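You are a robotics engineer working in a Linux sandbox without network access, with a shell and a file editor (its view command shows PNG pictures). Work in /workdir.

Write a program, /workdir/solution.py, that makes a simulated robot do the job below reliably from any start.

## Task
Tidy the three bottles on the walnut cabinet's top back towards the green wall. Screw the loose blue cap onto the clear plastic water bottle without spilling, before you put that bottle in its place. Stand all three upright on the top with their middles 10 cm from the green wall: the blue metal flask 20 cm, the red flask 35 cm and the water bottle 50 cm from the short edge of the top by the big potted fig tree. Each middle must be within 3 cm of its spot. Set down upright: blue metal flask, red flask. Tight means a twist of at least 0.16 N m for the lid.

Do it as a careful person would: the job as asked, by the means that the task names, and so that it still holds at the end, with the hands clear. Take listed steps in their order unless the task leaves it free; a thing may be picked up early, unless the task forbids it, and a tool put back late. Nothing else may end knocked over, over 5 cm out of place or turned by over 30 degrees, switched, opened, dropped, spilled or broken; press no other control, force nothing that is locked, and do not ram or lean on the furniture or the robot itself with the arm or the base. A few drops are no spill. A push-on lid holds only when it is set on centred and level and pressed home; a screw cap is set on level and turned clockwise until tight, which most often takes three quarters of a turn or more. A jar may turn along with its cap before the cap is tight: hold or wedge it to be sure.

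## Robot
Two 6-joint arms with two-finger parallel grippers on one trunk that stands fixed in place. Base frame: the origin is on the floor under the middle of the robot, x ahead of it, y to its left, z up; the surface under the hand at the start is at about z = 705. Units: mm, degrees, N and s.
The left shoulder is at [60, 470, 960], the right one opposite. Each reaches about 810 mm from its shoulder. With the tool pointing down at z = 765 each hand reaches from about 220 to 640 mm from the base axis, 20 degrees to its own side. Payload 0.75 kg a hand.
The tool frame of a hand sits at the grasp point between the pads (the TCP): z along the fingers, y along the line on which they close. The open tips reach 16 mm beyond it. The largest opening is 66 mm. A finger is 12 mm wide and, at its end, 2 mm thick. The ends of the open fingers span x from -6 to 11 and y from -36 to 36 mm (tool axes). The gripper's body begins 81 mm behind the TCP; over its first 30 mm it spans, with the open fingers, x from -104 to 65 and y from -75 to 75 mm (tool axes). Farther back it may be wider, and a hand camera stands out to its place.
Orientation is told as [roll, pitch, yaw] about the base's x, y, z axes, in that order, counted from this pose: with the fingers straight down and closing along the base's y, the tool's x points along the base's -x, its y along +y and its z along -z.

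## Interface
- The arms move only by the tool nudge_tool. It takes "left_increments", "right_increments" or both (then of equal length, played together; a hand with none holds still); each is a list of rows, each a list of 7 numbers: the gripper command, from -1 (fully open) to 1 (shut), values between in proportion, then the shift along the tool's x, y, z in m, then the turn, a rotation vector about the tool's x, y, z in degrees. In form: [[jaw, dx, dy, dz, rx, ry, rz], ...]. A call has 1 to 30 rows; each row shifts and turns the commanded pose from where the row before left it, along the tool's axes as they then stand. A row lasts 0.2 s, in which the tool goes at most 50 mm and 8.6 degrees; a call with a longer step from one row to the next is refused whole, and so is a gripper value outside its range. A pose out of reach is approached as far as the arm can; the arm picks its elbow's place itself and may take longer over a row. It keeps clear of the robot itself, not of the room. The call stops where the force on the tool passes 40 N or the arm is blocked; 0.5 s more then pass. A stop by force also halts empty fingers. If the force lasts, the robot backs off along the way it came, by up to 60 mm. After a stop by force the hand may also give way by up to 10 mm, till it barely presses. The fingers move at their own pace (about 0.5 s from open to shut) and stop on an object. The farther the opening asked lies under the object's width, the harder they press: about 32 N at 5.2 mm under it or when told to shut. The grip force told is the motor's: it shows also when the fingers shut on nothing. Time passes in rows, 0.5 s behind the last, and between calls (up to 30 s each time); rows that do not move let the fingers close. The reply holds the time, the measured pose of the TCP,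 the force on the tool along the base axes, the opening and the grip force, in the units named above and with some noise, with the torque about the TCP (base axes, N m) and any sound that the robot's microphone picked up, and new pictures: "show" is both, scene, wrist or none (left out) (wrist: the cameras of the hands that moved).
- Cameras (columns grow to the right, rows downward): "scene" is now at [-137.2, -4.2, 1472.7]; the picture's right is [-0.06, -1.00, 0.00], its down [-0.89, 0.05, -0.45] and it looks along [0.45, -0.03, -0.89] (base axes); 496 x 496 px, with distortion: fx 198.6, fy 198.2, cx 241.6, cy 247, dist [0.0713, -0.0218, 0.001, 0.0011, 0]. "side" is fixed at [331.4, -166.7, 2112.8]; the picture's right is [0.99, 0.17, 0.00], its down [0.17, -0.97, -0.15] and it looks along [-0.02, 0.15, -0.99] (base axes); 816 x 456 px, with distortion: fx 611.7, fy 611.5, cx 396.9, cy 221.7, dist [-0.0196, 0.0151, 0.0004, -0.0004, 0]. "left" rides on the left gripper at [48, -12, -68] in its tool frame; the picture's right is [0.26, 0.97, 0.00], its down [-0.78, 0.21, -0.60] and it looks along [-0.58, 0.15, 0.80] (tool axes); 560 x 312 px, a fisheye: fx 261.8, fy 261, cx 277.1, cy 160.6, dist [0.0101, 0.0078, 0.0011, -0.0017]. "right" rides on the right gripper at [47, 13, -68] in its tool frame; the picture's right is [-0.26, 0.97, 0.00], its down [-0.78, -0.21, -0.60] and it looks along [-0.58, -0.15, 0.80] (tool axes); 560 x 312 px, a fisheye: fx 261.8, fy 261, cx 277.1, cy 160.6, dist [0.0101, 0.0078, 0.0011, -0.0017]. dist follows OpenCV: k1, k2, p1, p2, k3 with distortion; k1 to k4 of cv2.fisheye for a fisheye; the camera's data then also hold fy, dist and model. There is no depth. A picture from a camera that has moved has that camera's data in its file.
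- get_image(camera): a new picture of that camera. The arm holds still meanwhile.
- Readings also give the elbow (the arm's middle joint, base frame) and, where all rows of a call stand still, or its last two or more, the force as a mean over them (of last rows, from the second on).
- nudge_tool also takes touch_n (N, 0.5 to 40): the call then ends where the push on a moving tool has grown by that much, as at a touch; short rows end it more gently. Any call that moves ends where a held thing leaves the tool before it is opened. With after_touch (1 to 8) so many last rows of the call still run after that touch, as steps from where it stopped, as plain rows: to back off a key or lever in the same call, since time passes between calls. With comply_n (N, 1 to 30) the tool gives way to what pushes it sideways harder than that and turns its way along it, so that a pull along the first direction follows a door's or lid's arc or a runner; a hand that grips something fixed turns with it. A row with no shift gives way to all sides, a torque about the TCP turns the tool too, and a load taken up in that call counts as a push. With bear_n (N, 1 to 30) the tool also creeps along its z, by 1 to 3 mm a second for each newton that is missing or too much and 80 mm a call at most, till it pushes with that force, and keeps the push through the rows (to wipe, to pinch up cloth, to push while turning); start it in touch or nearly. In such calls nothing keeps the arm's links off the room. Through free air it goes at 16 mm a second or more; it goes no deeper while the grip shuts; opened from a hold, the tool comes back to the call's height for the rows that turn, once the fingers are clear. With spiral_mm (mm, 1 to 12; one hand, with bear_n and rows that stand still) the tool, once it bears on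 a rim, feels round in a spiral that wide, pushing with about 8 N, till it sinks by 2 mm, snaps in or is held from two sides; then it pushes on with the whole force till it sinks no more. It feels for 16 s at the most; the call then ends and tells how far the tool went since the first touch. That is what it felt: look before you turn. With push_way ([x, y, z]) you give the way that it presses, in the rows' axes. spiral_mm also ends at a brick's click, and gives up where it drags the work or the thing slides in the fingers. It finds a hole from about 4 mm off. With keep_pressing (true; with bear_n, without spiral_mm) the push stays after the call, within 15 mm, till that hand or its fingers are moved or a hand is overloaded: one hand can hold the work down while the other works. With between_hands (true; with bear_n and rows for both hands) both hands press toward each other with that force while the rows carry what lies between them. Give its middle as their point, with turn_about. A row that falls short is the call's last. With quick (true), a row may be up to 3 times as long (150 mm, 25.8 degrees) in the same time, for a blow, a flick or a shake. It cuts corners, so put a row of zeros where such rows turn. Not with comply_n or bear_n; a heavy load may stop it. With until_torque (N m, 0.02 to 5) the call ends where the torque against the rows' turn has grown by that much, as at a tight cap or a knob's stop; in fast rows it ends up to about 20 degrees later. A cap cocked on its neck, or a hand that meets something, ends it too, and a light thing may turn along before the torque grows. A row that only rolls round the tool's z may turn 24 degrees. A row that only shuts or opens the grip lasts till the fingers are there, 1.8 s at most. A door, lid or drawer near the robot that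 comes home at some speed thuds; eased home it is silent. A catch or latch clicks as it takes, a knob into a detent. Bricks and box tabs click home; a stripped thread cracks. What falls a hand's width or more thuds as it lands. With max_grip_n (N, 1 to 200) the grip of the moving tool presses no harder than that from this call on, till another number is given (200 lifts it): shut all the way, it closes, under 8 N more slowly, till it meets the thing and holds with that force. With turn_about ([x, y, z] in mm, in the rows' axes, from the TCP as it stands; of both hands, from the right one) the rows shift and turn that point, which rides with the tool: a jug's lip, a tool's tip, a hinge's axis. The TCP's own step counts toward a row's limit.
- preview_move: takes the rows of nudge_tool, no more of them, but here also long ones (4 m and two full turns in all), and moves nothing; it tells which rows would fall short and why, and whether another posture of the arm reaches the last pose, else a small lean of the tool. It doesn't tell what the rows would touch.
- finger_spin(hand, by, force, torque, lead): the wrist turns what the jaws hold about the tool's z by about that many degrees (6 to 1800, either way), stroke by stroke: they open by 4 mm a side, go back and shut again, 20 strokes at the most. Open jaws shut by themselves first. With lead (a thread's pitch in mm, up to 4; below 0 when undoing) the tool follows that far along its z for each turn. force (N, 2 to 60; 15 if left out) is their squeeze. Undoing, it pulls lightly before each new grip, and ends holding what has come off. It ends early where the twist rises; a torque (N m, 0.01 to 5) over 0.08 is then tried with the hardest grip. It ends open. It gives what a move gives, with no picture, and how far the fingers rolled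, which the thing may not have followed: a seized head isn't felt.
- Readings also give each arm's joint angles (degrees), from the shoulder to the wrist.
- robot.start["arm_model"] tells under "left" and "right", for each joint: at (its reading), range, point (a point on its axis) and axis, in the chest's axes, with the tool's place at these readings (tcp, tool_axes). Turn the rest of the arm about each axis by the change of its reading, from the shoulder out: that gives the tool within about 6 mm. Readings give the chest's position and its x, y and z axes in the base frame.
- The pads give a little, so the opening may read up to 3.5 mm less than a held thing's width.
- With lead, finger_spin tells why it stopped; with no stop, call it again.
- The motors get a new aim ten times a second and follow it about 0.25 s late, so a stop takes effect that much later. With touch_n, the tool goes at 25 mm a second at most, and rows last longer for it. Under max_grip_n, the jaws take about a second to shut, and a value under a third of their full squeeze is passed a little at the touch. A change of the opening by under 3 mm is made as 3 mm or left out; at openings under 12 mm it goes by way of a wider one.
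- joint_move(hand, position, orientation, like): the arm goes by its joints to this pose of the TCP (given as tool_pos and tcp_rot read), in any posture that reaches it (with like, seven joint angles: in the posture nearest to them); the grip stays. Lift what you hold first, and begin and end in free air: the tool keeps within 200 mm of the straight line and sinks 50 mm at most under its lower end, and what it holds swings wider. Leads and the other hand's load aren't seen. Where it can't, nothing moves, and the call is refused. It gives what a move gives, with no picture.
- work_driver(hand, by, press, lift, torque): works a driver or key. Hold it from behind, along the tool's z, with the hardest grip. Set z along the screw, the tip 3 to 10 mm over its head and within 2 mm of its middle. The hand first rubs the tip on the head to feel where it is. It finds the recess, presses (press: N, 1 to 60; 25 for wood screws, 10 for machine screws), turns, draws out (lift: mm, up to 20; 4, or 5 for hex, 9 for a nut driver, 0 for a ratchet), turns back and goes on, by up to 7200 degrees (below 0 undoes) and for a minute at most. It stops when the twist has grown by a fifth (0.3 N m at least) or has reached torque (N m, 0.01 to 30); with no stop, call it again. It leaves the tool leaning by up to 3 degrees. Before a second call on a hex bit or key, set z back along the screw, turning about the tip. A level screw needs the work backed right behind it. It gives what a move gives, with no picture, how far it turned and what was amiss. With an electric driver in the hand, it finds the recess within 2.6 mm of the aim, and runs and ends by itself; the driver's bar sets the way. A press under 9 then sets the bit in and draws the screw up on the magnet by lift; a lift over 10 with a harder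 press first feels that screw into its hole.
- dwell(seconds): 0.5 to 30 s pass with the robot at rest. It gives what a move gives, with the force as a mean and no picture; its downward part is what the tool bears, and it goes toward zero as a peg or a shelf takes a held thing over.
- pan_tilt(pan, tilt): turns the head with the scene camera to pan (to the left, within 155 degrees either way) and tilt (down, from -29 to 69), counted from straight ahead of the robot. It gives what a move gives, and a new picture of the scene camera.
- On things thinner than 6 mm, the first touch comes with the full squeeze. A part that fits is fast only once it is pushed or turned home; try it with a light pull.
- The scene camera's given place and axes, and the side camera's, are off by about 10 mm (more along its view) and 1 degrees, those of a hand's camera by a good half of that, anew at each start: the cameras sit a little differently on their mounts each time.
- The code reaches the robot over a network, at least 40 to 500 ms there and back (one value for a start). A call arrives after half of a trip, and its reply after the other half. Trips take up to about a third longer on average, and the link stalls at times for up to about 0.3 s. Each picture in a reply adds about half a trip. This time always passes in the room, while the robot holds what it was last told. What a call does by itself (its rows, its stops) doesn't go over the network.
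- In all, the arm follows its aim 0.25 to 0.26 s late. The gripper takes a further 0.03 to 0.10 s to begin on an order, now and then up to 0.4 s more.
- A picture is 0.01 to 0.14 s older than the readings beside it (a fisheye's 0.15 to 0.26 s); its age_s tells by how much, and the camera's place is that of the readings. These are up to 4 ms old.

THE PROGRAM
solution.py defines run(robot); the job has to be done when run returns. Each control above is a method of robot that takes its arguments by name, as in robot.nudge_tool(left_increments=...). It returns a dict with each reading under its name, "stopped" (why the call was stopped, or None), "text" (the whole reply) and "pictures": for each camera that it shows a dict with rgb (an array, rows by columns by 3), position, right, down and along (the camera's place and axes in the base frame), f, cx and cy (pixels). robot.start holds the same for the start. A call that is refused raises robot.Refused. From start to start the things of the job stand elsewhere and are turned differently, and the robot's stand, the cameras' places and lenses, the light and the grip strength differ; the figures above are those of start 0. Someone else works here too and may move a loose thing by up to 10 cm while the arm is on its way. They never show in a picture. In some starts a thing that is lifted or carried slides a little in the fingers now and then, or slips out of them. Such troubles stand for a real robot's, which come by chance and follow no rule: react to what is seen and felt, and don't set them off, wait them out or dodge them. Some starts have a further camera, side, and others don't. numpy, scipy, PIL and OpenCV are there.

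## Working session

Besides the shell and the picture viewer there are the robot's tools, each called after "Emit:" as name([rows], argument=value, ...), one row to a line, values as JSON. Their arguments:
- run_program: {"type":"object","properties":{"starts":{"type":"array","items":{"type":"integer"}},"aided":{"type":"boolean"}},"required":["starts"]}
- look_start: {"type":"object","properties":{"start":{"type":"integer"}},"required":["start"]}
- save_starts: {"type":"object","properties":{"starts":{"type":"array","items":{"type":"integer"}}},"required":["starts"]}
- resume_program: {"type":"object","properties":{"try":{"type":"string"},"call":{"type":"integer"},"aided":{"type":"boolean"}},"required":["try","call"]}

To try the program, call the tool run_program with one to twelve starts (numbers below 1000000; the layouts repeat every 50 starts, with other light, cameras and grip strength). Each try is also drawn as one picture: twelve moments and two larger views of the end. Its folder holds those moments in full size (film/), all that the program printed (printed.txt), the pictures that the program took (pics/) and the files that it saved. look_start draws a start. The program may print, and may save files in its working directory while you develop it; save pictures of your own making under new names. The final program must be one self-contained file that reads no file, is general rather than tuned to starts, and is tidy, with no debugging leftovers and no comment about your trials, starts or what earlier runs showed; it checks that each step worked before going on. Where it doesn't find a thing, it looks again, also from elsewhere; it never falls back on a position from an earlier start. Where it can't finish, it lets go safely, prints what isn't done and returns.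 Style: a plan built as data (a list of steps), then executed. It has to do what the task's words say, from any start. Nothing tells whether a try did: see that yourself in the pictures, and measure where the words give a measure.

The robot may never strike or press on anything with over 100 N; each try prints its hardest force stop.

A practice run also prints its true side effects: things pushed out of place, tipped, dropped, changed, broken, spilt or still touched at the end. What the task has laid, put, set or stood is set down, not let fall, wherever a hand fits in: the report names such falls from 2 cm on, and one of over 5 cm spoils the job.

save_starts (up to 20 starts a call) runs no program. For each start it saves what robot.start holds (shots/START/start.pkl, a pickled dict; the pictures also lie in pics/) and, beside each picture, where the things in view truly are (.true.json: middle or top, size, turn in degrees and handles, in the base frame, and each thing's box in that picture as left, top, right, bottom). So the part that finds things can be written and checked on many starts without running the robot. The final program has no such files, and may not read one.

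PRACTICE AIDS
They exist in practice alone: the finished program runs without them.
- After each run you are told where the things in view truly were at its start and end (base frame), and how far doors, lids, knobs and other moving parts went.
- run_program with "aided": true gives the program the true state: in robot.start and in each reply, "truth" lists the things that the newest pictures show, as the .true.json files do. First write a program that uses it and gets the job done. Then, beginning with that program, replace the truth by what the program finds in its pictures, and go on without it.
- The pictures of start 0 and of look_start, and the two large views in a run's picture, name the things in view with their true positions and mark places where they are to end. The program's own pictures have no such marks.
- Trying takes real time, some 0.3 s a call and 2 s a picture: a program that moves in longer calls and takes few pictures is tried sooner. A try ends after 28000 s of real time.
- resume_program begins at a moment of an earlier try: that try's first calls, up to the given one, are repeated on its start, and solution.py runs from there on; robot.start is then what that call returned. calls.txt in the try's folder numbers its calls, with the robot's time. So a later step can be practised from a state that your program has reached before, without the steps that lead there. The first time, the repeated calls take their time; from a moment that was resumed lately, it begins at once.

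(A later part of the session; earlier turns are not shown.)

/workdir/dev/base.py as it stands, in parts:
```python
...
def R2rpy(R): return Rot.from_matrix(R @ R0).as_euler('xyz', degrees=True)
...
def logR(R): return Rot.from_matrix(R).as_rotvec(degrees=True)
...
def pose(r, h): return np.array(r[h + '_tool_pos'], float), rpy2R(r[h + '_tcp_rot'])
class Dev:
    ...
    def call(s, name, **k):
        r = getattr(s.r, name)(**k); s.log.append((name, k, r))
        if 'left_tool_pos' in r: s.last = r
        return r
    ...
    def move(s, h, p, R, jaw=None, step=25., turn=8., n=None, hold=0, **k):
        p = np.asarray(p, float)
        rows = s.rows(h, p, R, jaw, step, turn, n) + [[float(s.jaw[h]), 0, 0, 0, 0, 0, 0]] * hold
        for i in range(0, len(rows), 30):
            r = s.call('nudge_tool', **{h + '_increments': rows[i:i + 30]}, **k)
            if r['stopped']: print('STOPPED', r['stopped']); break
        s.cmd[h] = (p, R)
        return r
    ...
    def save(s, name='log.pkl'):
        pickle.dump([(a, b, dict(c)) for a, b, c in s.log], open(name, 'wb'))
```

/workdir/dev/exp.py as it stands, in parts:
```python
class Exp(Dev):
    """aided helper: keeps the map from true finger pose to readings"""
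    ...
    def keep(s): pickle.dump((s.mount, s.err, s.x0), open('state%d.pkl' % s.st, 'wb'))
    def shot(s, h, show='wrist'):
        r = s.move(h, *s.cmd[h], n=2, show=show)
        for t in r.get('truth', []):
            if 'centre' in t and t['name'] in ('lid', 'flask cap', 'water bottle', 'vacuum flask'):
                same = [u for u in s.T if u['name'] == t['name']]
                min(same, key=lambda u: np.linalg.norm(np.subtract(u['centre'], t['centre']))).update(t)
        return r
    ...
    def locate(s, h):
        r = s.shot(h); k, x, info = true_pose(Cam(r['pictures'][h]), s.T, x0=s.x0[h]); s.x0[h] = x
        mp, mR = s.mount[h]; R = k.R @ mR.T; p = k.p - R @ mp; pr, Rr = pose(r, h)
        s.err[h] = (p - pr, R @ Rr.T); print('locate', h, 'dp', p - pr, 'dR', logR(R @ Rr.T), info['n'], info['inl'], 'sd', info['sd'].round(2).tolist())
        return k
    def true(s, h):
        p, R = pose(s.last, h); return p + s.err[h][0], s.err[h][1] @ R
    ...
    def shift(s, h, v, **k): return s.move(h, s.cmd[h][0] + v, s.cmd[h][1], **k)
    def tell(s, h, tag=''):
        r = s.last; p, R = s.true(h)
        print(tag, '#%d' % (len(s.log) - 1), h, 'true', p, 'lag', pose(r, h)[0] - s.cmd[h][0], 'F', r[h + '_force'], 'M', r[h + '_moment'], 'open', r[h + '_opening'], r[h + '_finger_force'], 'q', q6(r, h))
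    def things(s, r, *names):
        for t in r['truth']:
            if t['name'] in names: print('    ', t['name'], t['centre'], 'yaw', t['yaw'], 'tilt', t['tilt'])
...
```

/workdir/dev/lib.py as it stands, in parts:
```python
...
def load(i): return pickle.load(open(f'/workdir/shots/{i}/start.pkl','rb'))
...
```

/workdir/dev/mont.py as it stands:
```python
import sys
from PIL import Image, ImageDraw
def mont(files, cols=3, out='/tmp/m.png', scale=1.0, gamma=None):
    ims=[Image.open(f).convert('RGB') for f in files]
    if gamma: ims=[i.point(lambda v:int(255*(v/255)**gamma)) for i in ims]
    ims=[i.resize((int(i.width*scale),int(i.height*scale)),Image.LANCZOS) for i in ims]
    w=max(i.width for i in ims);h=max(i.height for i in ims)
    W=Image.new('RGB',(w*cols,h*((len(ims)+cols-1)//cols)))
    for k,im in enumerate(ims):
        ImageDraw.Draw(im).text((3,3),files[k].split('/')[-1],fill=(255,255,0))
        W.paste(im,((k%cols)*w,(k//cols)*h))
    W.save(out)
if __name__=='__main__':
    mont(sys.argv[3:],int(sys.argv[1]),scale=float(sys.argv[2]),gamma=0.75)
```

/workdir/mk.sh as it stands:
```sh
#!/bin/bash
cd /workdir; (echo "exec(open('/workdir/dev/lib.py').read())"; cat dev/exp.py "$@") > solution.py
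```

View /tmp/m.png

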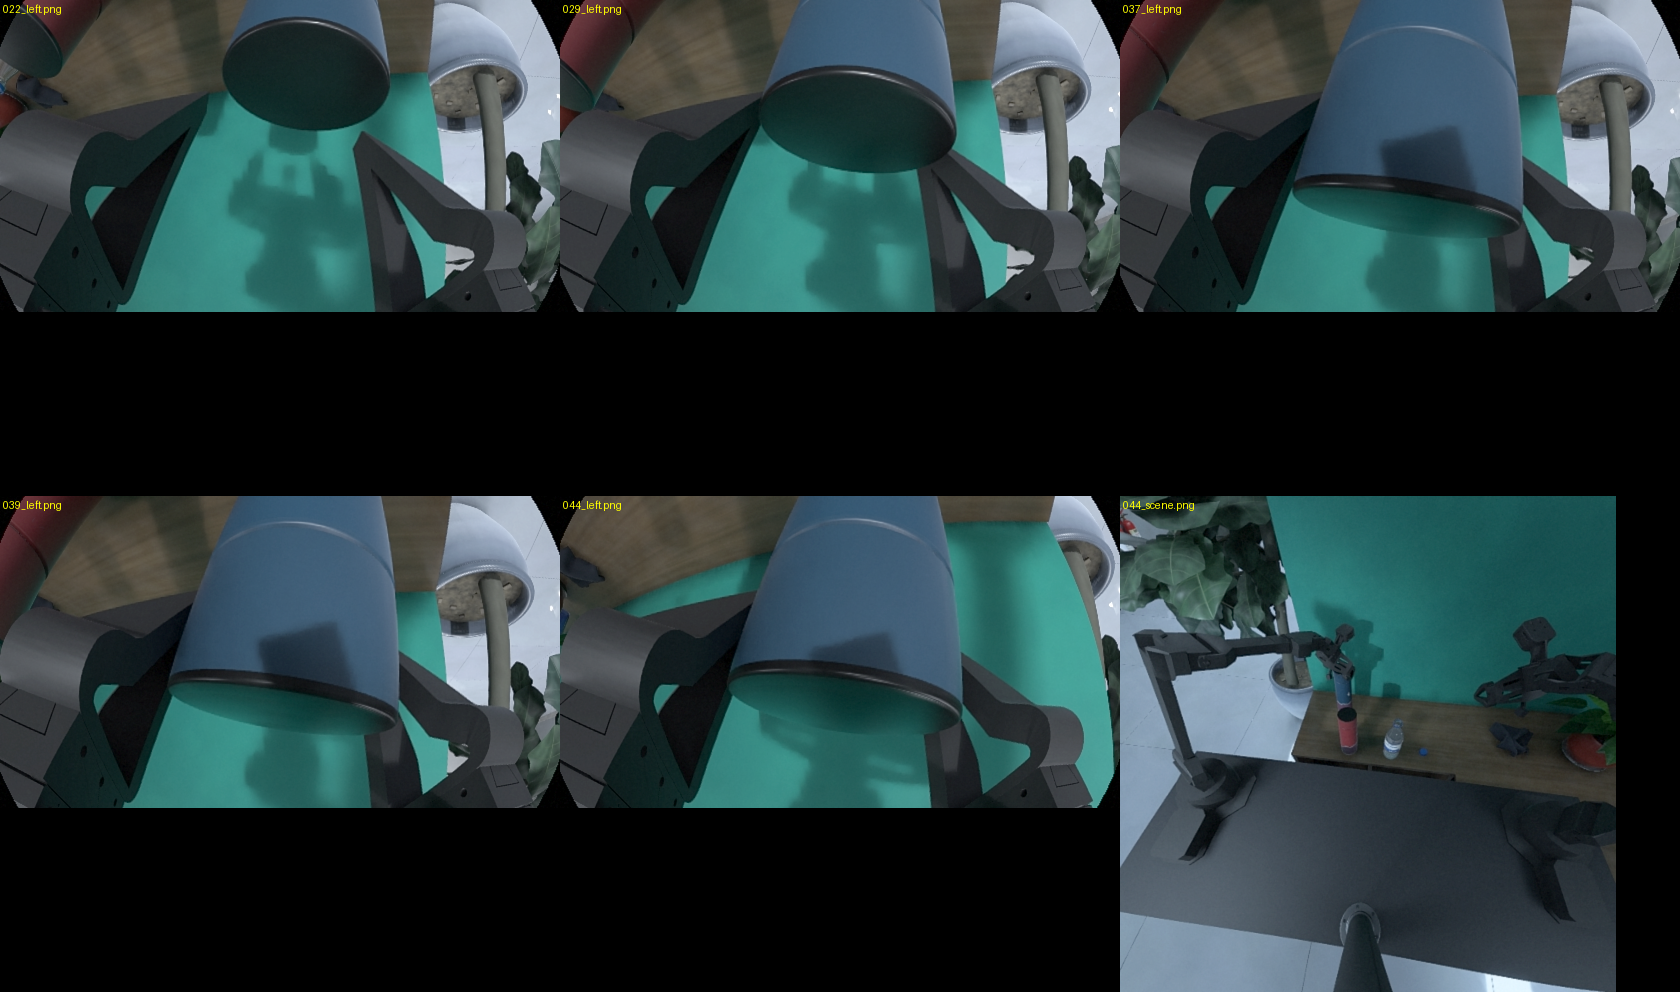

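```bash
cd /workdir && cat > dev/e5.py <<'E'
def run(robot):
    d = Exp(robot, 4); h = 'right'; arm = d.arm[h]
    np.set_printoptions(precision=2)
    def qs():
        q = q6(d.last, h); return arm.ik(*d.cmd[h], q)[0], arm.ik(*pose(d.last, h), q)[0]
    def st(tag):
        c, m = qs(); print(tag, 't %.1f' % d.last['t'], 'cmd-meas', c - m, 'lag', pose(d.last, h)[0] - d.cmd[h][0])
    p = np.array([340, -150, 990.]); R = aim(50, 90)
    d.move(h, p, R, hold=1); st('arrive')
    for k in range(3): d.call('dwell', seconds=2); st('dwell')
    q0 = qs()[0]
    for j in range(6):
        for dq in (2, 0):
            q = q0.copy(); q[j] += dq; d.move(h, *arm.fk(q), n=4, hold=1); c, m = qs(); print('joint', j, dq, 'cmd-meas', c - m)
    for v in ([0, 0, -20], [3, 0, -20], [3, 2, -20], [3, 2, -21], [3, 2, -10], [-30, 20, -10]):
        t0 = d.last['t']
        r = d.call('joint_move', hand=h, position=list(map(float, p + v)), orientation=list(map(float, R2rpy(R)))); d.cmd[h] = (p + v, R); st('jm %.1f' % (r['t'] - t0)); print('   F', r[h + '_force'])
        d.move(h, *d.cmd[h], n=2); st('  still'); print('   F', d.last[h + '_force'])
    for sp in (1, 3, 10):
        for s in (1, -1):
            d.shift(h, [0, 0, 20 * s], step=sp); st('z %d %d' % (s, sp)); d.move(h, *d.cmd[h], n=2); st('  still')
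    d.save()
E
./mk.sh dev/e5.py
```

```text
(no output)
```

Emit:
run_program(starts=[4], aided=true)

```text
start 4: the program ran to its end; ended at 62 s after 40 calls; force stops 0; side effects: none; picture: runs/007_start4/film.png
truly, at the start (base frame, mm): vacuum flask middle [412.0, 239.0, 806.0], turned 113.0 degrees; narrow walnut top top [460.0, 19.0, 705.0], turned -90.0 degrees; vacuum flask middle [330.0, 115.0, 806.0], turned 154.0 degrees; water bottle middle [331.0, -58.0, 811.0], turned -112.0 degrees; flask cap middle [330.0, 115.0, 906.0], turned 154.0 degrees; flask cap middle [412.0, 239.0, 906.0], turned 113.0 degrees; lid middle [350.0, -191.0, 711.0], turned -90.0 degrees
truly, at the end (base frame, mm): vacuum flask middle [412.0, 239.0, 806.0], turned 113.0 degrees; narrow walnut top top [460.0, 19.0, 705.0], turned -90.0 degrees; vacuum flask middle [330.0, 115.0, 806.0], turned 154.0 degrees; water bottle middle [331.0, -58.0, 811.0], turned -112.0 degrees; flask cap middle [330.0, 115.0, 906.0], turned 154.0 degrees; flask cap middle [412.0, 239.0, 906.0], turned 113.0 degrees; lid middle [350.0, -191.0, 711.0], turned -90.0 degrees
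.14 -1.1  -0.08 -0.02  0.07  0.24]
joint 4 0 cmd-meas [ 0.12 -1.01 -0.06 -0.17 -0.23  0.25]
joint 5 2 cmd-meas [ 0.09 -1.    0.02 -0.01 -0.22  0.29]
joint 5 0 cmd-meas [ 0.11 -1.05  0.19 -0.08 -0.34 -0.17]
jm 0.9 t 30.4 cmd-meas [ 0.15 -0.25  0.01 -0.09 -0.16  0.07] lag [ 0.3 -0.9 -1.8]
   F [3.6, 3.3, 6.2]
  still t 31.4 cmd-meas [ 0.14 -0.21 -0.16 -0.09 -0.03  0.06] lag [ 0.  -1.1 -2.4]
   F [3.0, 3.2, 5.6]
jm 0.8 t 32.2 cmd-meas [-0.14 -0.06 -0.67 -0.09  0.14 -0.22] lag [-2.8 -1.1 -3.9]
   F [-6.8, -6.6, 1.1]
  still t 33.3 cmd-meas [-0.11 -0.08 -0.67 -0.09  0.15 -0.19] lag [-2.6 -1.2 -4. ]
   F [-7.1, -6.6, -0.4]
jm 0.8 t 34.1 cmd-meas [ 0.05 -0.09 -0.93 -0.08  0.22 -0.04] lag [-2.3 -2.7 -5.4]
   F [-12.1, -13.4, -4.7]
  still t 35.1 cmd-meas [ 0.05 -0.14 -0.82 -0.08  0.16 -0.03] lag [-2.1 -2.5 -5.2]
   F [-10.6, -11.8, -4.2]
jm 0.8 t 35.9 cmd-meas [ 0.08 -0.18 -0.78 -0.08  0.06  0.  ] lag [-2.  -2.8 -5.3]
   F [-9.7, -10.9, -2.1]
  still t 37.0 cmd-meas [ 0.09 -0.23 -0.69 -0.08  0.02  0.  ] lag [-1.8 -2.6 -5.2]
   F [-9.4, -10.1, -1.6]
jm 0.8 t 37.8 cmd-meas [ 0.09 -0.67 -1.12 -0.07  0.49  0.  ] lag [ -1.8  -2.7 -10.7]
   F [-7.2, -9.6, -7.1]
  still t 38.8 cmd-meas [ 0.08 -0.66 -1.05 -0.07  0.41 -0.  ] lag [ -1.8  -2.6 -10.3]
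   F [-6.6, -9.5, -5.9]
jm 0.9 t 39.7 cmd-meas [ 0.26 -1.91 -0.09 -0.02 -0.01  0.27] lag [  1.5  -1.1 -14.5]
   F [11.2, 14.7, 3.1]
  still t 40.8 cmd-meas [ 0.15 -1.85 -0.22 -0.02  0.06  0.16] lag [  0.6  -0.9 -14.7]
   F [11.0, 13.4, 2.5]
z 1 1 t 45.4 cmd-meas [ 0.12 -2.07 -1.09 -0.07  0.46  0.13] lag [ -0.7  -2.  -20.8]
  still t 46.4 cmd-meas [ 0.13 -2.05 -1.02 -0.06  0.47  0.14] lag [ -0.4  -1.8 -20.3]
z -1 1 t 51.0 cmd-meas [ 0.13 -1.34  0.15 -0.09 -0.21  0.14] lag [ 0.7 -0.1 -9.1]
  still t 52.0 cmd-meas [ 0.12 -1.36  0.14 -0.09 -0.28  0.14] lag [ 0.5 -0.3 -9.3]
z 1 3 t 54.0 cmd-meas [ 0.08 -1.92 -0.81 -0.05  0.33  0.1 ] lag [ -0.4  -1.3 -18.3]
  still t 55.1 cmd-meas [ 0.07 -1.85 -0.79 -0.05  0.34  0.08] lag [ -0.4  -1.2 -17.7]
z -1 3 t 57.1 cmd-meas [ 0.09 -1.2   0.01 -0.09 -0.2   0.11] lag [ 0.1 -0.5 -8.8]
  still t 58.1 cmd-meas [ 0.08 -1.17 -0.07 -0.09 -0.15  0.1 ] lag [-0.1 -0.6 -9. ]
z 1 10 t 59.1 cmd-meas [ 0.02 -1.8  -0.9  -0.04  0.5   0.02] lag [ -0.7  -0.9 -17.9]
  still t 60.2 cmd-meas [ 0.04 -1.83 -0.71 -0.04  0.34  0.05] lag [ -0.4  -0.8 -17.1]
z -1 10 t 61.2 cmd-meas [ 0.03 -1.16  0.3  -0.07 -0.24  0.05] lag [ 0.5  0.7 -7. ]
  still t 62.2 cmd-meas [ 0.03 -1.15  0.21 -0.07 -0.16  0.04] lag [ 0.4  0.6 -7.4]
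```

```bash
cd /workdir; cat $(ls -d runs/* | tail -1)/printed.txt | head -34 | cut -c1-160
```

```text
arrive t 2.2 cmd-meas [-0.15  0.79 -0.06 -0.01 -0.02 -0.25] lag [-1.4  0.1  5.5]
dwell t 4.8 cmd-meas [-0.12  0.66  0.03 -0.01 -0.18 -0.22] lag [-1.3 -0.1  5. ]
dwell t 7.5 cmd-meas [-0.12  0.62  0.03 -0.01 -0.16 -0.22] lag [-1.2  0.   4.8]
dwell t 10.1 cmd-meas [-0.11  0.57  0.08 -0.01 -0.25 -0.21] lag [-1.2 -0.1  4.6]
joint 0 2 cmd-meas [ 0.33  0.55  0.05 -0.01 -0.2   0.03]
joint 0 0 cmd-meas [-0.13  0.61 -0.08 -0.01 -0.03  0.07]
joint 1 2 cmd-meas [-0.06  0.72 -0.11 -0.07  0.09  0.15]
joint 1 0 cmd-meas [-0.06 -1.3   0.   -0.06 -0.21  0.15]
joint 2 2 cmd-meas [-0.02 -1.24  0.44 -0.03 -0.01  0.18]
joint 2 0 cmd-meas [-0.06 -1.19 -0.21 -0.17 -0.1   0.06]
joint 3 2 cmd-meas [ 0.   -1.07 -0.26 -0.01  0.1  -0.08]
joint 3 0 cmd-meas [ 0.05 -1.08 -0.16 -0.38  0.03  0.21]
joint 4 2 cmd-meas [ 0.14 -1.1  -0.08 -0.02  0.07  0.24]
joint 4 0 cmd-meas [ 0.12 -1.01 -0.06 -0.17 -0.23  0.25]
joint 5 2 cmd-meas [ 0.09 -1.    0.02 -0.01 -0.22  0.29]
joint 5 0 cmd-meas [ 0.11 -1.05  0.19 -0.08 -0.34 -0.17]
jm 0.9 t 30.4 cmd-meas [ 0.15 -0.25  0.01 -0.09 -0.16  0.07] lag [ 0.3 -0.9 -1.8]
   F [3.6, 3.3, 6.2]
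  still t 31.4 cmd-meas [ 0.14 -0.21 -0.16 -0.09 -0.03  0.06] lag [ 0.  -1.1 -2.4]
   F [3.0, 3.2, 5.6]
jm 0.8 t 32.2 cmd-meas [-0.14 -0.06 -0.67 -0.09  0.14 -0.22] lag [-2.8 -1.1 -3.9]
   F [-6.8, -6.6, 1.1]
  still t 33.3 cmd-meas [-0.11 -0.08 -0.67 -0.09  0.15 -0.19] lag [-2.6 -1.2 -4. ]
   F [-7.1, -6.6, -0.4]
jm 0.8 t 34.1 cmd-meas [ 0.05 -0.09 -0.93 -0.08  0.22 -0.04] lag [-2.3 -2.7 -5.4]
   F [-12.1, -13.4, -4.7]
  still t 35.1 cmd-meas [ 0.05 -0.14 -0.82 -0.08  0.16 -0.03] lag [-2.1 -2.5 -5.2]
   F [-10.6, -11.8, -4.2]
jm 0.8 t 35.9 cmd-meas [ 0.08 -0.18 -0.78 -0.08  0.06  0.  ] lag [-2.  -2.8 -5.3]
   F [-9.7, -10.9, -2.1]
  still t 37.0 cmd-meas [ 0.09 -0.23 -0.69 -0.08  0.02  0.  ] lag [-1.8 -2.6 -5.2]
   F [-9.4, -10.1, -1.6]
jm 0.8 t 37.8 cmd-meas [ 0.09 -0.67 -1.12 -0.07  0.49  0.  ] lag [ -1.8  -2.7 -10.7]
   F [-7.2, -9.6, -7.1]
```

```bash
cd /workdir && cat >> dev/exp.py <<'E'
BAND = np.array([[-.17, -1.1, -.4, -.15, -.2, -.2], [.2, .7, .4, .1, .15, .2]])
def glide(s, h, p, R, step=5., fine=.6, tries=4, relax=True, quiet=False, **k):
    """to a true pose, with the joints' slack taken up"""
    arm = s.arm[h]; pt, Rt = np.asarray(p, float) - s.err[h][0], s.err[h][1].T @ R
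    if not hasattr(s, 'band'): s.band = {a: BAND.copy() for a in ('left', 'right')}
    band = s.band[h]
    for it in range(tries):
        qm = arm.ik(*pose(s.last, h), q6(s.last, h))[0]; qt = arm.ik(pt, Rt, qm)[0]; e = qt - qm
        go = np.abs(e) > [.04, .05, .06, .2, .12, .3]; up = (e > 0).astype(int)
        slack = np.where(go, band[up, range(6)], band.mean(0))
        a = arm.fk(qm + slack); b = arm.fk(np.where(go, qt, qm) + slack)
        rows = s.rows(h, *a) + s.rows(h, *b, frm=a, step=step) + [[s.jaw[h], 0, 0, 0, 0, 0, 0]]
        for i in range(0, len(rows), 30): r = s.call('nudge_tool', **{h + '_increments': rows[i:i + 30]}, **k)
        s.cmd[h] = b
        qn = arm.ik(*pose(r, h), q6(r, h))[0]; now = np.where(go, qt, qm) + slack - qn
        for j in np.nonzero(go)[0]: band[up[j], j] += .8 * (now[j] - band[up[j], j])
        err = pose(r, h)[0] - pt
        if not quiet: print('      glide', it, err, logR(pose(r, h)[1] @ Rt.T))
        if np.abs(err).max() < fine: break
    if relax: r = s.move(h, *arm.fk(qn + band.mean(0)), n=1)
    return r
Exp.glide = glide
E
cp runs/006_start4/state4.pkl dev/
cat > dev/e6.py <<'E'
def run(robot):
    d = Exp(robot, 4); h = 'right'
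    d.move('left', [300, 330, 1100], aim(-30, 80))
    c = np.array([350, -191, 0.]); b = np.array([331, -58, 0.]); R = aim(45, 90, -20)
    d.go(h, b + [20, 0, 1030], aim(45, 80)); d.locate(h)
    d.go(h, c + [0, -20, 1000], R, jaw=-.6); d.locate(h)
    d.go(h, c + [0, -10, 860], R); d.locate(h)
    d.glide(h, c + [0, 0, 770], R); d.shot(h)
    d.glide(h, c + [0, 0, 745], R); d.shot(h); d.tell(h)
    d.glide(h, c + [0, 0, 724], R); d.shot(h); d.tell(h)
    d.move(h, *d.cmd[h], jaw=1, n=4); d.tell(h, 'shut'); d.things(d.shot(h), 'lid')
    d.glide(h, c + [0, 0, 760], R, tries=1, relax=False); d.things(d.shot(h), 'lid'); d.tell(h)
    d.go(h, c + [0, 0, 970], R); d.things(d.shot(h), 'lid'); d.tell(h)
    d.go(h, b + [0, 0, 975], R); d.locate(h); d.things(d.last, 'lid'); d.tell(h)
    d.glide(h, b + [0, 0, 950], R); d.things(d.shot(h), 'lid'); d.tell(h)
    print(d.band[h]); d.keep(); d.save()
E
./mk.sh dev/e6.py
```

```text
(no output)
```

Emit:
run_program(starts=[4], aided=true)

```text
start 4: the program ran to its end; ended at 57 s after 36 calls; force stops 0; side effects: water bottle/cap is still touched; picture: runs/008_start4/film.png
truly, at the start (base frame, mm): vacuum flask middle [412.0, 239.0, 806.0], turned 113.0 degrees; narrow walnut top top [460.0, 19.0, 705.0], turned -90.0 degrees; vacuum flask middle [330.0, 115.0, 806.0], turned 154.0 degrees; water bottle middle [331.0, -58.0, 811.0], turned -112.0 degrees; flask cap middle [330.0, 115.0, 906.0], turned 154.0 degrees; flask cap middle [412.0, 239.0, 906.0], turned 113.0 degrees; lid middle [350.0, -191.0, 711.0], turned -90.0 degrees
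truly, at the end (base frame, mm): vacuum flask middle [412.0, 239.0, 806.0], turned 113.0 degrees; narrow walnut top top [460.0, 19.0, 705.0], turned -90.0 degrees; vacuum flask middle [330.0, 115.0, 806.0], turned 154.0 degrees; water bottle middle [331.0, -58.0, 811.0], turned -112.0 degrees; lid middle [329.0, -60.0, 939.0], turned -90.0 degrees; flask cap middle [330.0, 115.0, 906.0], turned 154.0 degrees; flask cap middle [412.0, 239.0, 906.0], turned 113.0 degrees
0.7 11.2 -3.7] dR [-1.8  0.7  2.6] [494, 34, 203] (11, 21) sd [0.64, 1.46, 0.75, 0.08, 0.09, 0.08]
locate right dp [ 4.8  0.1 -2.3] dR [-2.1 -1.3  3.4] [450, 50, 39] (38, 51) sd [0.48, 0.55, 0.75, 0.05, 0.08, 0.04]
locate right dp [ 2.6  1.4 -0. ] dR [-2.  -1.1  3.9] [388, 60, 0] (25, 36) sd [0.47, 0.32, 1.04, 0.04, 0.14, 0.05]
      glide 0 [-2.9 -0.5 -1.3] [-0.2  0.3  0.1]
      glide 1 [-0.2  0.6 -0.8] [ 0.1  0.1 -0.2]
      glide 2 [ 1.1  1.2 -0.3] [ 0.4 -0.2 -0.1]
      glide 3 [ 0.8  0.9 -0.1] [ 0.3 -0.1 -0.1]
      glide 0 [0.1 0.6 0.6] [ 0.2  0.2 -0.1]
 #16 right true [ 349.9 -190.9  745.9] lag [-1.9 -1.  -2.1] F [-0.6, -1.1, -3.0] M [-0.07, 0.14, -0.02] open 52.9 0.0 q [ 42.8  32.6 109.1   4.1  38.1 -21.6]
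      glide 0 [ 0.7 -0.2  0.5] [ 0.   0.2 -0.1]
      glide 1 [1.8 0.8 0.8] [ 0.2 -0.1  0.1]
      glide 2 [-0.3  1.  -0. ] [ 0. -0.  0.]
      glide 3 [ 0.1  0.1 -0. ] [ 0. -0.  0.]
 #22 right true [ 350.  -191.1  724.1] lag [-1.1 -0.2 -1.7] F [-2.4, -2.2, -2.0] M [0.34, -0.3, -0.07] open 52.9 0.0 q [ 42.9  35.8 108.9   3.6  34.8 -21.2]
shut #23 right true [ 350.2 -190.4  724.2] lag [-0.9  0.5 -1.6] F [5.5, 5.0, -0.8] M [-0.2, 0.37, -0.06] open 30.3 32.6 q [ 42.9  35.8 108.9   3.8  34.6 -21.5]
     lid [347.0, -189.0, 712.0] yaw -90.0 tilt 0
      glide 0 [-2.1 -2.1 -1.5] [-0.3  0.4  0.4]
     lid [345.0, -193.0, 745.0] yaw -88.0 tilt 1
 #26 right true [ 347.8 -193.2  758.8] lag [-2.8 -1.2 -8.8] F [6.7, 6.4, -10.2] M [0.3, -0.27, -0.05] open 30.3 32.1 q [ 42.9  30.5 109.6   3.4  39.9 -21.2]
     lid [349.0, -193.0, 946.0] yaw -90.0 tilt 2
 #28 right true [ 350.3 -191.3  959.6] lag [  0.3  -0.3 -10.4] F [1.0, -0.5, -8.1] M [0.31, -0.25, 0.0] open 30.3 32.3 q [ 42.8  10.8  95.5   2.4  74.6 -19.1]
locate right dp [ 3.7  1.1 -2.8] dR [-1.7 -1.8  3.1] [364, 51, 50] (31, 36) sd [0.5, 2.1, 0.45, 0.1, 0.07, 0.1]
     lid [329.0, -61.0, 965.0] yaw -90.0 tilt 1
 #30 right true [330.5 -60.2 976.3] lag [-1.6 -1.9  4.1] F [-10.9, -17.1, -5.8] M [0.36, -0.15, 0.0] open 30.3 32.0 q [56.1 25.8 69.1  1.9 83.7 -5.3]
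      glide 0 [1.9 0.8 2.2] [ 0.5 -0.5  0.2]
      glide 1 [ 1.2 -1.1 -1.5] [-0.4 -0.3  0.2]
      glide 2 [-0.4 -1.  -1.4] [-0.4  0.2 -0.2]
      glide 3 [-0.2 -0.8 -1. ] [-0.3  0.1 -0.2]
     lid [329.0, -60.0, 939.0] yaw -90.0 tilt 1
 #36 right true [331.2 -59.3 949.3] lag [-0.2 -0.4 -3.2] F [-2.4, -1.5, -3.3] M [0.34, -0.17, -0.06] open 30.3 32.0 q [55.9 27.7 71.1  2.4 81.1 -6.2]
[[-0.1 -1.6 -0.2 -0.5 -0.5  0. ]
 [ 0.1  0.7  0.3  0.2  0.2  0.6]]
```

```bash
cd /workdir; D=$(ls -d runs/* | tail -1); cat $D/printed.txt | head -22 | cut -c1-200; cd $D/pics; python3 /workdir/dev/mont.py 3 1 $(ls *_right.png | sed -n '4,12p')
```

```text
locate right dp [30.7 11.2 -3.7] dR [-1.8  0.7  2.6] [494, 34, 203] (11, 21) sd [0.64, 1.46, 0.75, 0.08, 0.09, 0.08]
locate right dp [ 4.8  0.1 -2.3] dR [-2.1 -1.3  3.4] [450, 50, 39] (38, 51) sd [0.48, 0.55, 0.75, 0.05, 0.08, 0.04]
locate right dp [ 2.6  1.4 -0. ] dR [-2.  -1.1  3.9] [388, 60, 0] (25, 36) sd [0.47, 0.32, 1.04, 0.04, 0.14, 0.05]
      glide 0 [-2.9 -0.5 -1.3] [-0.2  0.3  0.1]
      glide 1 [-0.2  0.6 -0.8] [ 0.1  0.1 -0.2]
      glide 2 [ 1.1  1.2 -0.3] [ 0.4 -0.2 -0.1]
      glide 3 [ 0.8  0.9 -0.1] [ 0.3 -0.1 -0.1]
      glide 0 [0.1 0.6 0.6] [ 0.2  0.2 -0.1]
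 #16 right true [ 349.9 -190.9  745.9] lag [-1.9 -1.  -2.1] F [-0.6, -1.1, -3.0] M [-0.07, 0.14, -0.02] open 52.9 0.0 q [ 42.8  32.6 109.1   4.1  38.1 -21.6]
      glide 0 [ 0.7 -0.2  0.5] [ 0.   0.2 -0.1]
      glide 1 [1.8 0.8 0.8] [ 0.2 -0.1  0.1]
      glide 2 [-0.3  1.  -0. ] [ 0. -0.  0.]
      glide 3 [ 0.1  0.1 -0. ] [ 0. -0.  0.]
 #22 right true [ 350.  -191.1  724.1] lag [-1.1 -0.2 -1.7] F [-2.4, -2.2, -2.0] M [0.34, -0.3, -0.07] open 52.9 0.0 q [ 42.9  35.8 108.9   3.6  34.8 -21.2]
shut #23 right true [ 350.2 -190.4  724.2] lag [-0.9  0.5 -1.6] F [5.5, 5.0, -0.8] M [-0.2, 0.37, -0.06] open 30.3 32.6 q [ 42.9  35.8 108.9   3.8  34.6 -21.5]
     lid [347.0, -189.0, 712.0] yaw -90.0 tilt 0
      glide 0 [-2.1 -2.1 -1.5] [-0.3  0.4  0.4]
     lid [345.0, -193.0, 745.0] yaw -88.0 tilt 1
 #26 right true [ 347.8 -193.2  758.8] lag [-2.8 -1.2 -8.8] F [6.7, 6.4, -10.2] M [0.3, -0.27, -0.05] open 30.3 32.1 q [ 42.9  30.5 109.6   3.4  39.9 -21.2]
     lid [349.0, -193.0, 946.0] yaw -90.0 tilt 2
 #28 right true [ 350.3 -191.3  959.6] lag [  0.3  -0.3 -10.4] F [1.0, -0.5, -8.1] M [0.31, -0.25, 0.0] open 30.3 32.3 q [ 42.8  10.8  95.5   2.4  74.6 -19.1]
locate right dp [ 3.7  1.1 -2.8] dR [-1.7 -1.8  3.1] [364, 51, 50] (31, 36) sd [0.5, 2.1, 0.45, 0.1, 0.07, 0.1]
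```

View /tmp/m.png

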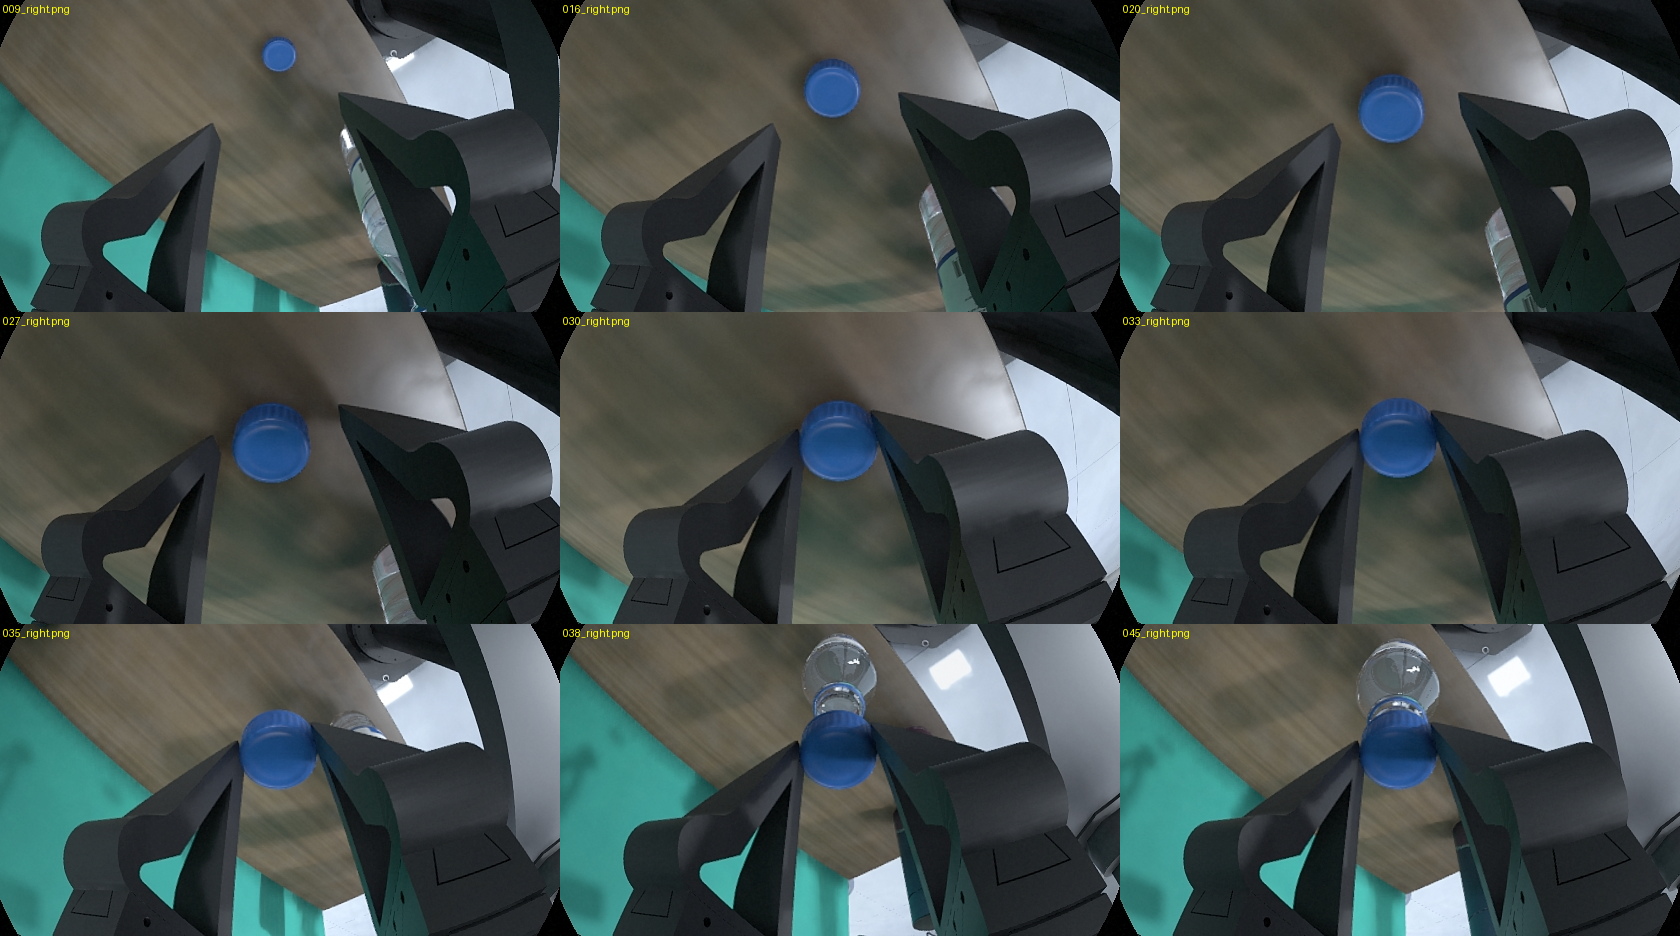

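```bash
cd /workdir && cp runs/008_start4/state4.pkl dev/ && cat >> dev/exp.py <<'E'
def replay(s, run, call):
    """commanded poses after a call of an earlier try"""
    L = pickle.load(open('/workdir/runs/%s/log.pkl' % run, 'rb')); s.cmd = {h: pose(L[0][2], h) for h in ('left', 'right')}
    for n, k, r in L[1:call + 1]:
        for h in s.cmd:
            for row in k.get(h + '_increments', []):
                p, R = s.cmd[h]; s.cmd[h] = (p + R @ np.array(row[1:4]) * 1000, R @ rv(row[4:])); s.jaw[h] = row[0]
    s.log = L[:call + 1]
Exp.replay = replay
def extra(r): return [l for l in r['text'].split('\n') if not l.startswith(('left_', 'right_', 'chest', 'head', 't:')) and 'joints allow' not in l]
E
cat > dev/e7.py <<'E'
def run(robot):
    d = Exp(robot, 4); h = 'right'; d.replay('008_start4', 36)
    b = np.array([333, -57, 0.]); R = aim(45, 90, -20)
    d.glide(h, b + [0, 0, 942], R, relax=False, quiet=True); d.things(d.shot(h), 'lid', 'water bottle'); d.tell(h)
    for k in range(9):
        d.shift(h, [0, 0, -3], step=1, hold=1, show='wrist'); d.tell(h); d.things(d.last, 'lid', 'water bottle'); print(extra(d.last))
    for k in range(8):
        r = d.move(h, d.cmd[h][0], d.cmd[h][1] @ rv([0, 0, 20]), turn=7, show='wrist'); d.tell(h, 'turn'); d.things(r, 'lid', 'water bottle'); print(extra(r))
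    d.save()
E
./mk.sh dev/e7.py
```

```text
(no output)
```

Emit:
resume_program(try="008_start4", call=36, aided=true)

```text
start 4: the program ran to its end; ended at 86 s after 22 calls; force stops 0; side effects: water bottle/cap is still touched; picture: runs/009_start4/film.png
truly, at the start (base frame, mm): vacuum flask middle [412.0, 239.0, 806.0], turned 113.0 degrees; narrow walnut top top [460.0, 19.0, 705.0], turned -90.0 degrees; vacuum flask middle [330.0, 115.0, 806.0], turned 154.0 degrees; water bottle middle [331.0, -58.0, 811.0], turned -112.0 degrees; flask cap middle [330.0, 115.0, 906.0], turned 154.0 degrees; flask cap middle [412.0, 239.0, 906.0], turned 113.0 degrees; lid middle [350.0, -191.0, 711.0], turned -90.0 degrees
truly, at the end (base frame, mm): vacuum flask middle [412.0, 239.0, 806.0], turned 113.0 degrees; narrow walnut top top [460.0, 19.0, 705.0], turned -90.0 degrees; vacuum flask middle [330.0, 115.0, 806.0], turned 154.0 degrees; water bottle middle [334.0, -55.0, 812.0], turned -127.0 degrees; lid middle [334.0, -56.0, 917.0], turned 111.0 degrees; flask cap middle [330.0, 115.0, 906.0], turned 154.0 degrees; flask cap middle [412.0, 239.0, 906.0], turned 113.0 degrees
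, 0.01] open 30.3 31.7 q [55.7 28.3 74.1  2.6 75.8 -7.1]
     water bottle [333.0, -56.0, 812.0] yaw -112.0 tilt 0
     lid [333.0, -56.0, 918.0] yaw -89.0 tilt 0
[]
 #50 right true [335.3 -54.9 928.9] lag [0.9 2.  3.5] F [11.9, 16.3, 11.5] M [-0.52, 0.45, 0.03] open 30.3 32.4 q [55.7 28.3 74.2  2.6 75.5 -7. ]
     water bottle [333.0, -55.0, 811.0] yaw -112.0 tilt 0
     lid [333.0, -55.0, 918.0] yaw -89.0 tilt 0
[]
turn #51 right true [335.8 -55.7 928.7] lag [1.4 1.2 3.3] F [3.2, 3.5, 4.8] M [-0.02, -0.13, 0.04] open 30.3 31.9 q [55.7 28.1 74.5  2.4 75.1 12.4]
     water bottle [333.0, -56.0, 812.0] yaw -112.0 tilt 0
     lid [333.0, -56.0, 918.0] yaw -108.0 tilt 0
[]
turn #52 right true [336.5 -56.6 928.8] lag [2.1 0.3 3.4] F [6.2, 7.9, 7.3] M [-0.57, -0.37, 0.11] open 30.3 31.7 q [55.6 28.1 74.6  2.2 75.  32. ]
     water bottle [334.0, -56.0, 812.0] yaw -113.0 tilt 0
     lid [334.0, -57.0, 918.0] yaw -128.0 tilt 1
[]
turn #53 right true [336.6 -57.  928.6] lag [ 2.2 -0.1  3.2] F [4.9, 5.4, 7.1] M [-0.53, -0.06, 0.05] open 30.3 32.3 q [55.6 28.  74.7  2.2 75.  52.5]
     water bottle [334.0, -56.0, 812.0] yaw -115.0 tilt 1
     lid [334.0, -57.0, 918.0] yaw -148.0 tilt 1
[]
turn #54 right true [336.8 -57.  928.2] lag [ 2.4 -0.1  2.8] F [5.0, 4.6, 5.3] M [-0.4, -0.1, 0.06] open 30.3 32.1 q [55.6 28.  74.7  2.2 75.  72.4]
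     water bottle [335.0, -56.0, 812.0] yaw -117.0 tilt 1
     lid [334.0, -57.0, 917.0] yaw -168.0 tilt 1
[]
turn #55 right true [336.  -56.7 928. ] lag [1.6 0.2 2.6] F [7.7, 8.8, 8.7] M [-0.73, 0.23, 0.08] open 30.3 31.6 q [55.6 28.  74.8  2.4 75.  92.3]
     water bottle [334.0, -56.0, 812.0] yaw -117.0 tilt 1
     lid [334.0, -57.0, 917.0] yaw 172.0 tilt 1
[]
turn #56 right true [335.7 -56.5 927.9] lag [1.3 0.4 2.5] F [2.1, 1.9, 4.7] M [-0.42, -0.02, 0.1] open 30.3 31.7 q [ 55.6  28.   74.8   2.5  74.9 112.3]
     water bottle [334.0, -56.0, 812.0] yaw -119.0 tilt 1
     lid [333.0, -56.0, 917.0] yaw 152.0 tilt 1
[]
turn #57 right true [336.1 -56.  927.6] lag [1.7 0.9 2.2] F [-0.4, -1.3, 3.8] M [0.1, -0.06, 0.0] open 30.3 31.6 q [ 55.7  28.   74.9   2.4  74.6 132.6]
     water bottle [335.0, -55.0, 812.0] yaw -120.0 tilt 0
     lid [334.0, -56.0, 917.0] yaw 131.0 tilt 1
[]
turn #58 right true [336.1 -56.5 927.5] lag [1.7 0.4 2.1] F [-2.2, -4.8, 1.1] M [0.2, -0.27, 0.02] open 30.3 31.4 q [ 55.7  28.   74.9   2.3  74.7 152.4]
     water bottle [334.0, -55.0, 812.0] yaw -127.0 tilt 0
     lid [334.0, -56.0, 917.0] yaw 111.0 tilt 0
[]
```

```bash
cd /workdir; D=$(ls -d runs/* | tail -1); echo $D; cat $D/printed.txt | grep -v '^\[\]' | head -30 | cut -c1-170
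```

```text
runs/009_start4
     water bottle [331.0, -58.0, 811.0] yaw -112.0 tilt 0
     lid [330.0, -58.0, 930.0] yaw -89.0 tilt 1
 #41 right true [332.4 -57.1 940.6] lag [ -2.   -0.2 -11.8] F [9.4, 14.4, 0.0] M [-0.23, 0.05, 0.0] open 30.3 32.2 q [55.9 28.5 71.5  2.6 79.8 -6.8]
 #42 right true [333.2 -57.  940.7] lag [-1.2 -0.1 -8.7] F [4.6, 8.8, -0.7] M [-0.35, 0.17, 0.0] open 30.3 31.8 q [55.8 28.5 71.6  2.6 79.6 -6.9]
     water bottle [331.0, -58.0, 811.0] yaw -112.0 tilt 0
     lid [331.0, -58.0, 930.0] yaw -89.0 tilt 1
 #43 right true [334.1 -56.6 938.3] lag [-0.3  0.3 -8.1] F [11.0, 15.5, 2.8] M [-0.39, 0.23, 0.03] open 30.3 31.9 q [55.7 28.4 72.1  2.6 78.7 -7.1]
     water bottle [331.0, -58.0, 811.0] yaw -112.0 tilt 0
     lid [332.0, -57.0, 927.0] yaw -89.0 tilt 0
 #44 right true [334.3 -56.9 936.4] lag [-0.1  0.  -7. ] F [9.8, 15.9, 3.1] M [-0.4, 0.16, 0.02] open 30.3 31.5 q [55.7 28.4 72.5  2.6 78.3 -7.1]
     water bottle [331.0, -58.0, 811.0] yaw -112.0 tilt 0
     lid [332.0, -58.0, 926.0] yaw -89.0 tilt 0
 #45 right true [334.2 -56.9 935. ] lag [-0.2  0.  -5.4] F [6.6, 10.8, 3.5] M [-0.37, 0.15, 0.02] open 30.3 31.3 q [55.7 28.4 72.8  2.6 77.8 -7.1]
     water bottle [331.0, -58.0, 811.0] yaw -112.0 tilt 0
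     lid [332.0, -57.0, 924.0] yaw -89.0 tilt 0
 #46 right true [334.4 -56.6 934.9] lag [ 0.   0.3 -2.5] F [7.8, 11.5, 4.4] M [-0.35, 0.19, 0.03] open 30.3 31.9 q [55.7 28.4 72.9  2.6 77.6 -7.1]
     water bottle [331.0, -58.0, 812.0] yaw -112.0 tilt 0
     lid [332.0, -57.0, 924.0] yaw -89.0 tilt 0
 #47 right true [334.6 -56.  932.9] lag [ 0.2  0.9 -1.5] F [4.6, 6.5, 4.0] M [-0.41, 0.2, 0.01] open 30.3 31.5 q [55.7 28.4 73.3  2.6 76.9 -7.1]
     water bottle [331.0, -58.0, 812.0] yaw -112.0 tilt 0
     lid [332.0, -56.0, 922.0] yaw -89.0 tilt 0
 #48 right true [334.8 -55.9 931.8] lag [0.4 1.  0.4] F [6.6, 8.3, 4.6] M [-0.38, 0.17, 0.02] open 30.3 31.4 q [55.7 28.3 73.5  2.6 76.6 -7.1]
     water bottle [331.0, -57.0, 812.0] yaw -112.0 tilt 0
     lid [332.0, -56.0, 921.0] yaw -89.0 tilt 1
 #49 right true [335.  -55.4 929. ] lag [0.6 1.5 0.6] F [8.2, 10.4, 7.4] M [-0.34, 0.32, 0.01] open 30.3 31.7 q [55.7 28.3 74.1  2.6 75.8 -7.1]
     water bottle [333.0, -56.0, 812.0] yaw -112.0 tilt 0
     lid [333.0, -56.0, 918.0] yaw -89.0 tilt 0
 #50 right true [335.3 -54.9 928.9] lag [0.9 2.  3.5] F [11.9, 16.3, 11.5] M [-0.52, 0.45, 0.03] open 30.3 32.4 q [55.7 28.3 74.2  2.6 75.5 -7. ]
     water bottle [333.0, -55.0, 811.0] yaw -112.0 tilt 0
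     lid [333.0, -55.0, 918.0] yaw -89.0 tilt 0
```

```bash
cd /workdir; tail -3 runs/009_start4/calls.txt; cat > dev/e8.py <<'E'
def run(robot):
    d = Exp(robot, 4); h = 'right'; d.replay('009_start4', 58)
    def tl(r, tag):
        T = {t['name']: t for t in r['truth']}; b, l = T.get('water bottle'), T.get('lid')
        print(tag, '#%d' % (len(d.log) - 1), 'p', d.true(h)[0], 'Fz', r[h + '_force'][2], 'Mz', r[h + '_moment'][2], 'q7', q6(r, h)[5], 'cmd-q7 %.1f' % logR(pose(r, h)[1].T @ d.cmd[h][1])[2], 'B', b and (b['centre'], b['yaw'], b['tilt']), 'L', l and (l['centre'], l['yaw'], l['tilt']), extra(r))
    r = d.move(h, *d.cmd[h], jaw=-.45, n=3, show='wrist'); tl(r, 'open')
    r = d.move(h, d.cmd[h][0], d.cmd[h][1] @ rv([0, 0, -170]), turn=20, n=9); r = d.move(h, d.cmd[h][0], d.cmd[h][1] @ rv([0, 0, -100]), turn=20, show='wrist'); tl(r, 'back')
    r = d.move(h, *d.cmd[h], jaw=1, n=4, show='wrist'); tl(r, 'shut')
    r = d.shift(h, [0, 0, -20], step=3, show='wrist'); tl(r, 'press')
    for k in range(13):
        r = d.move(h, d.cmd[h][0], d.cmd[h][1] @ rv([0, 0, 20]), turn=7, show='wrist'); tl(r, 'turn')
    d.save()
E
./mk.sh dev/e8.py
```

```text
56 83.6 s nudge_tool
57 85.1 s nudge_tool
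58 86.3 s nudge_tool
```

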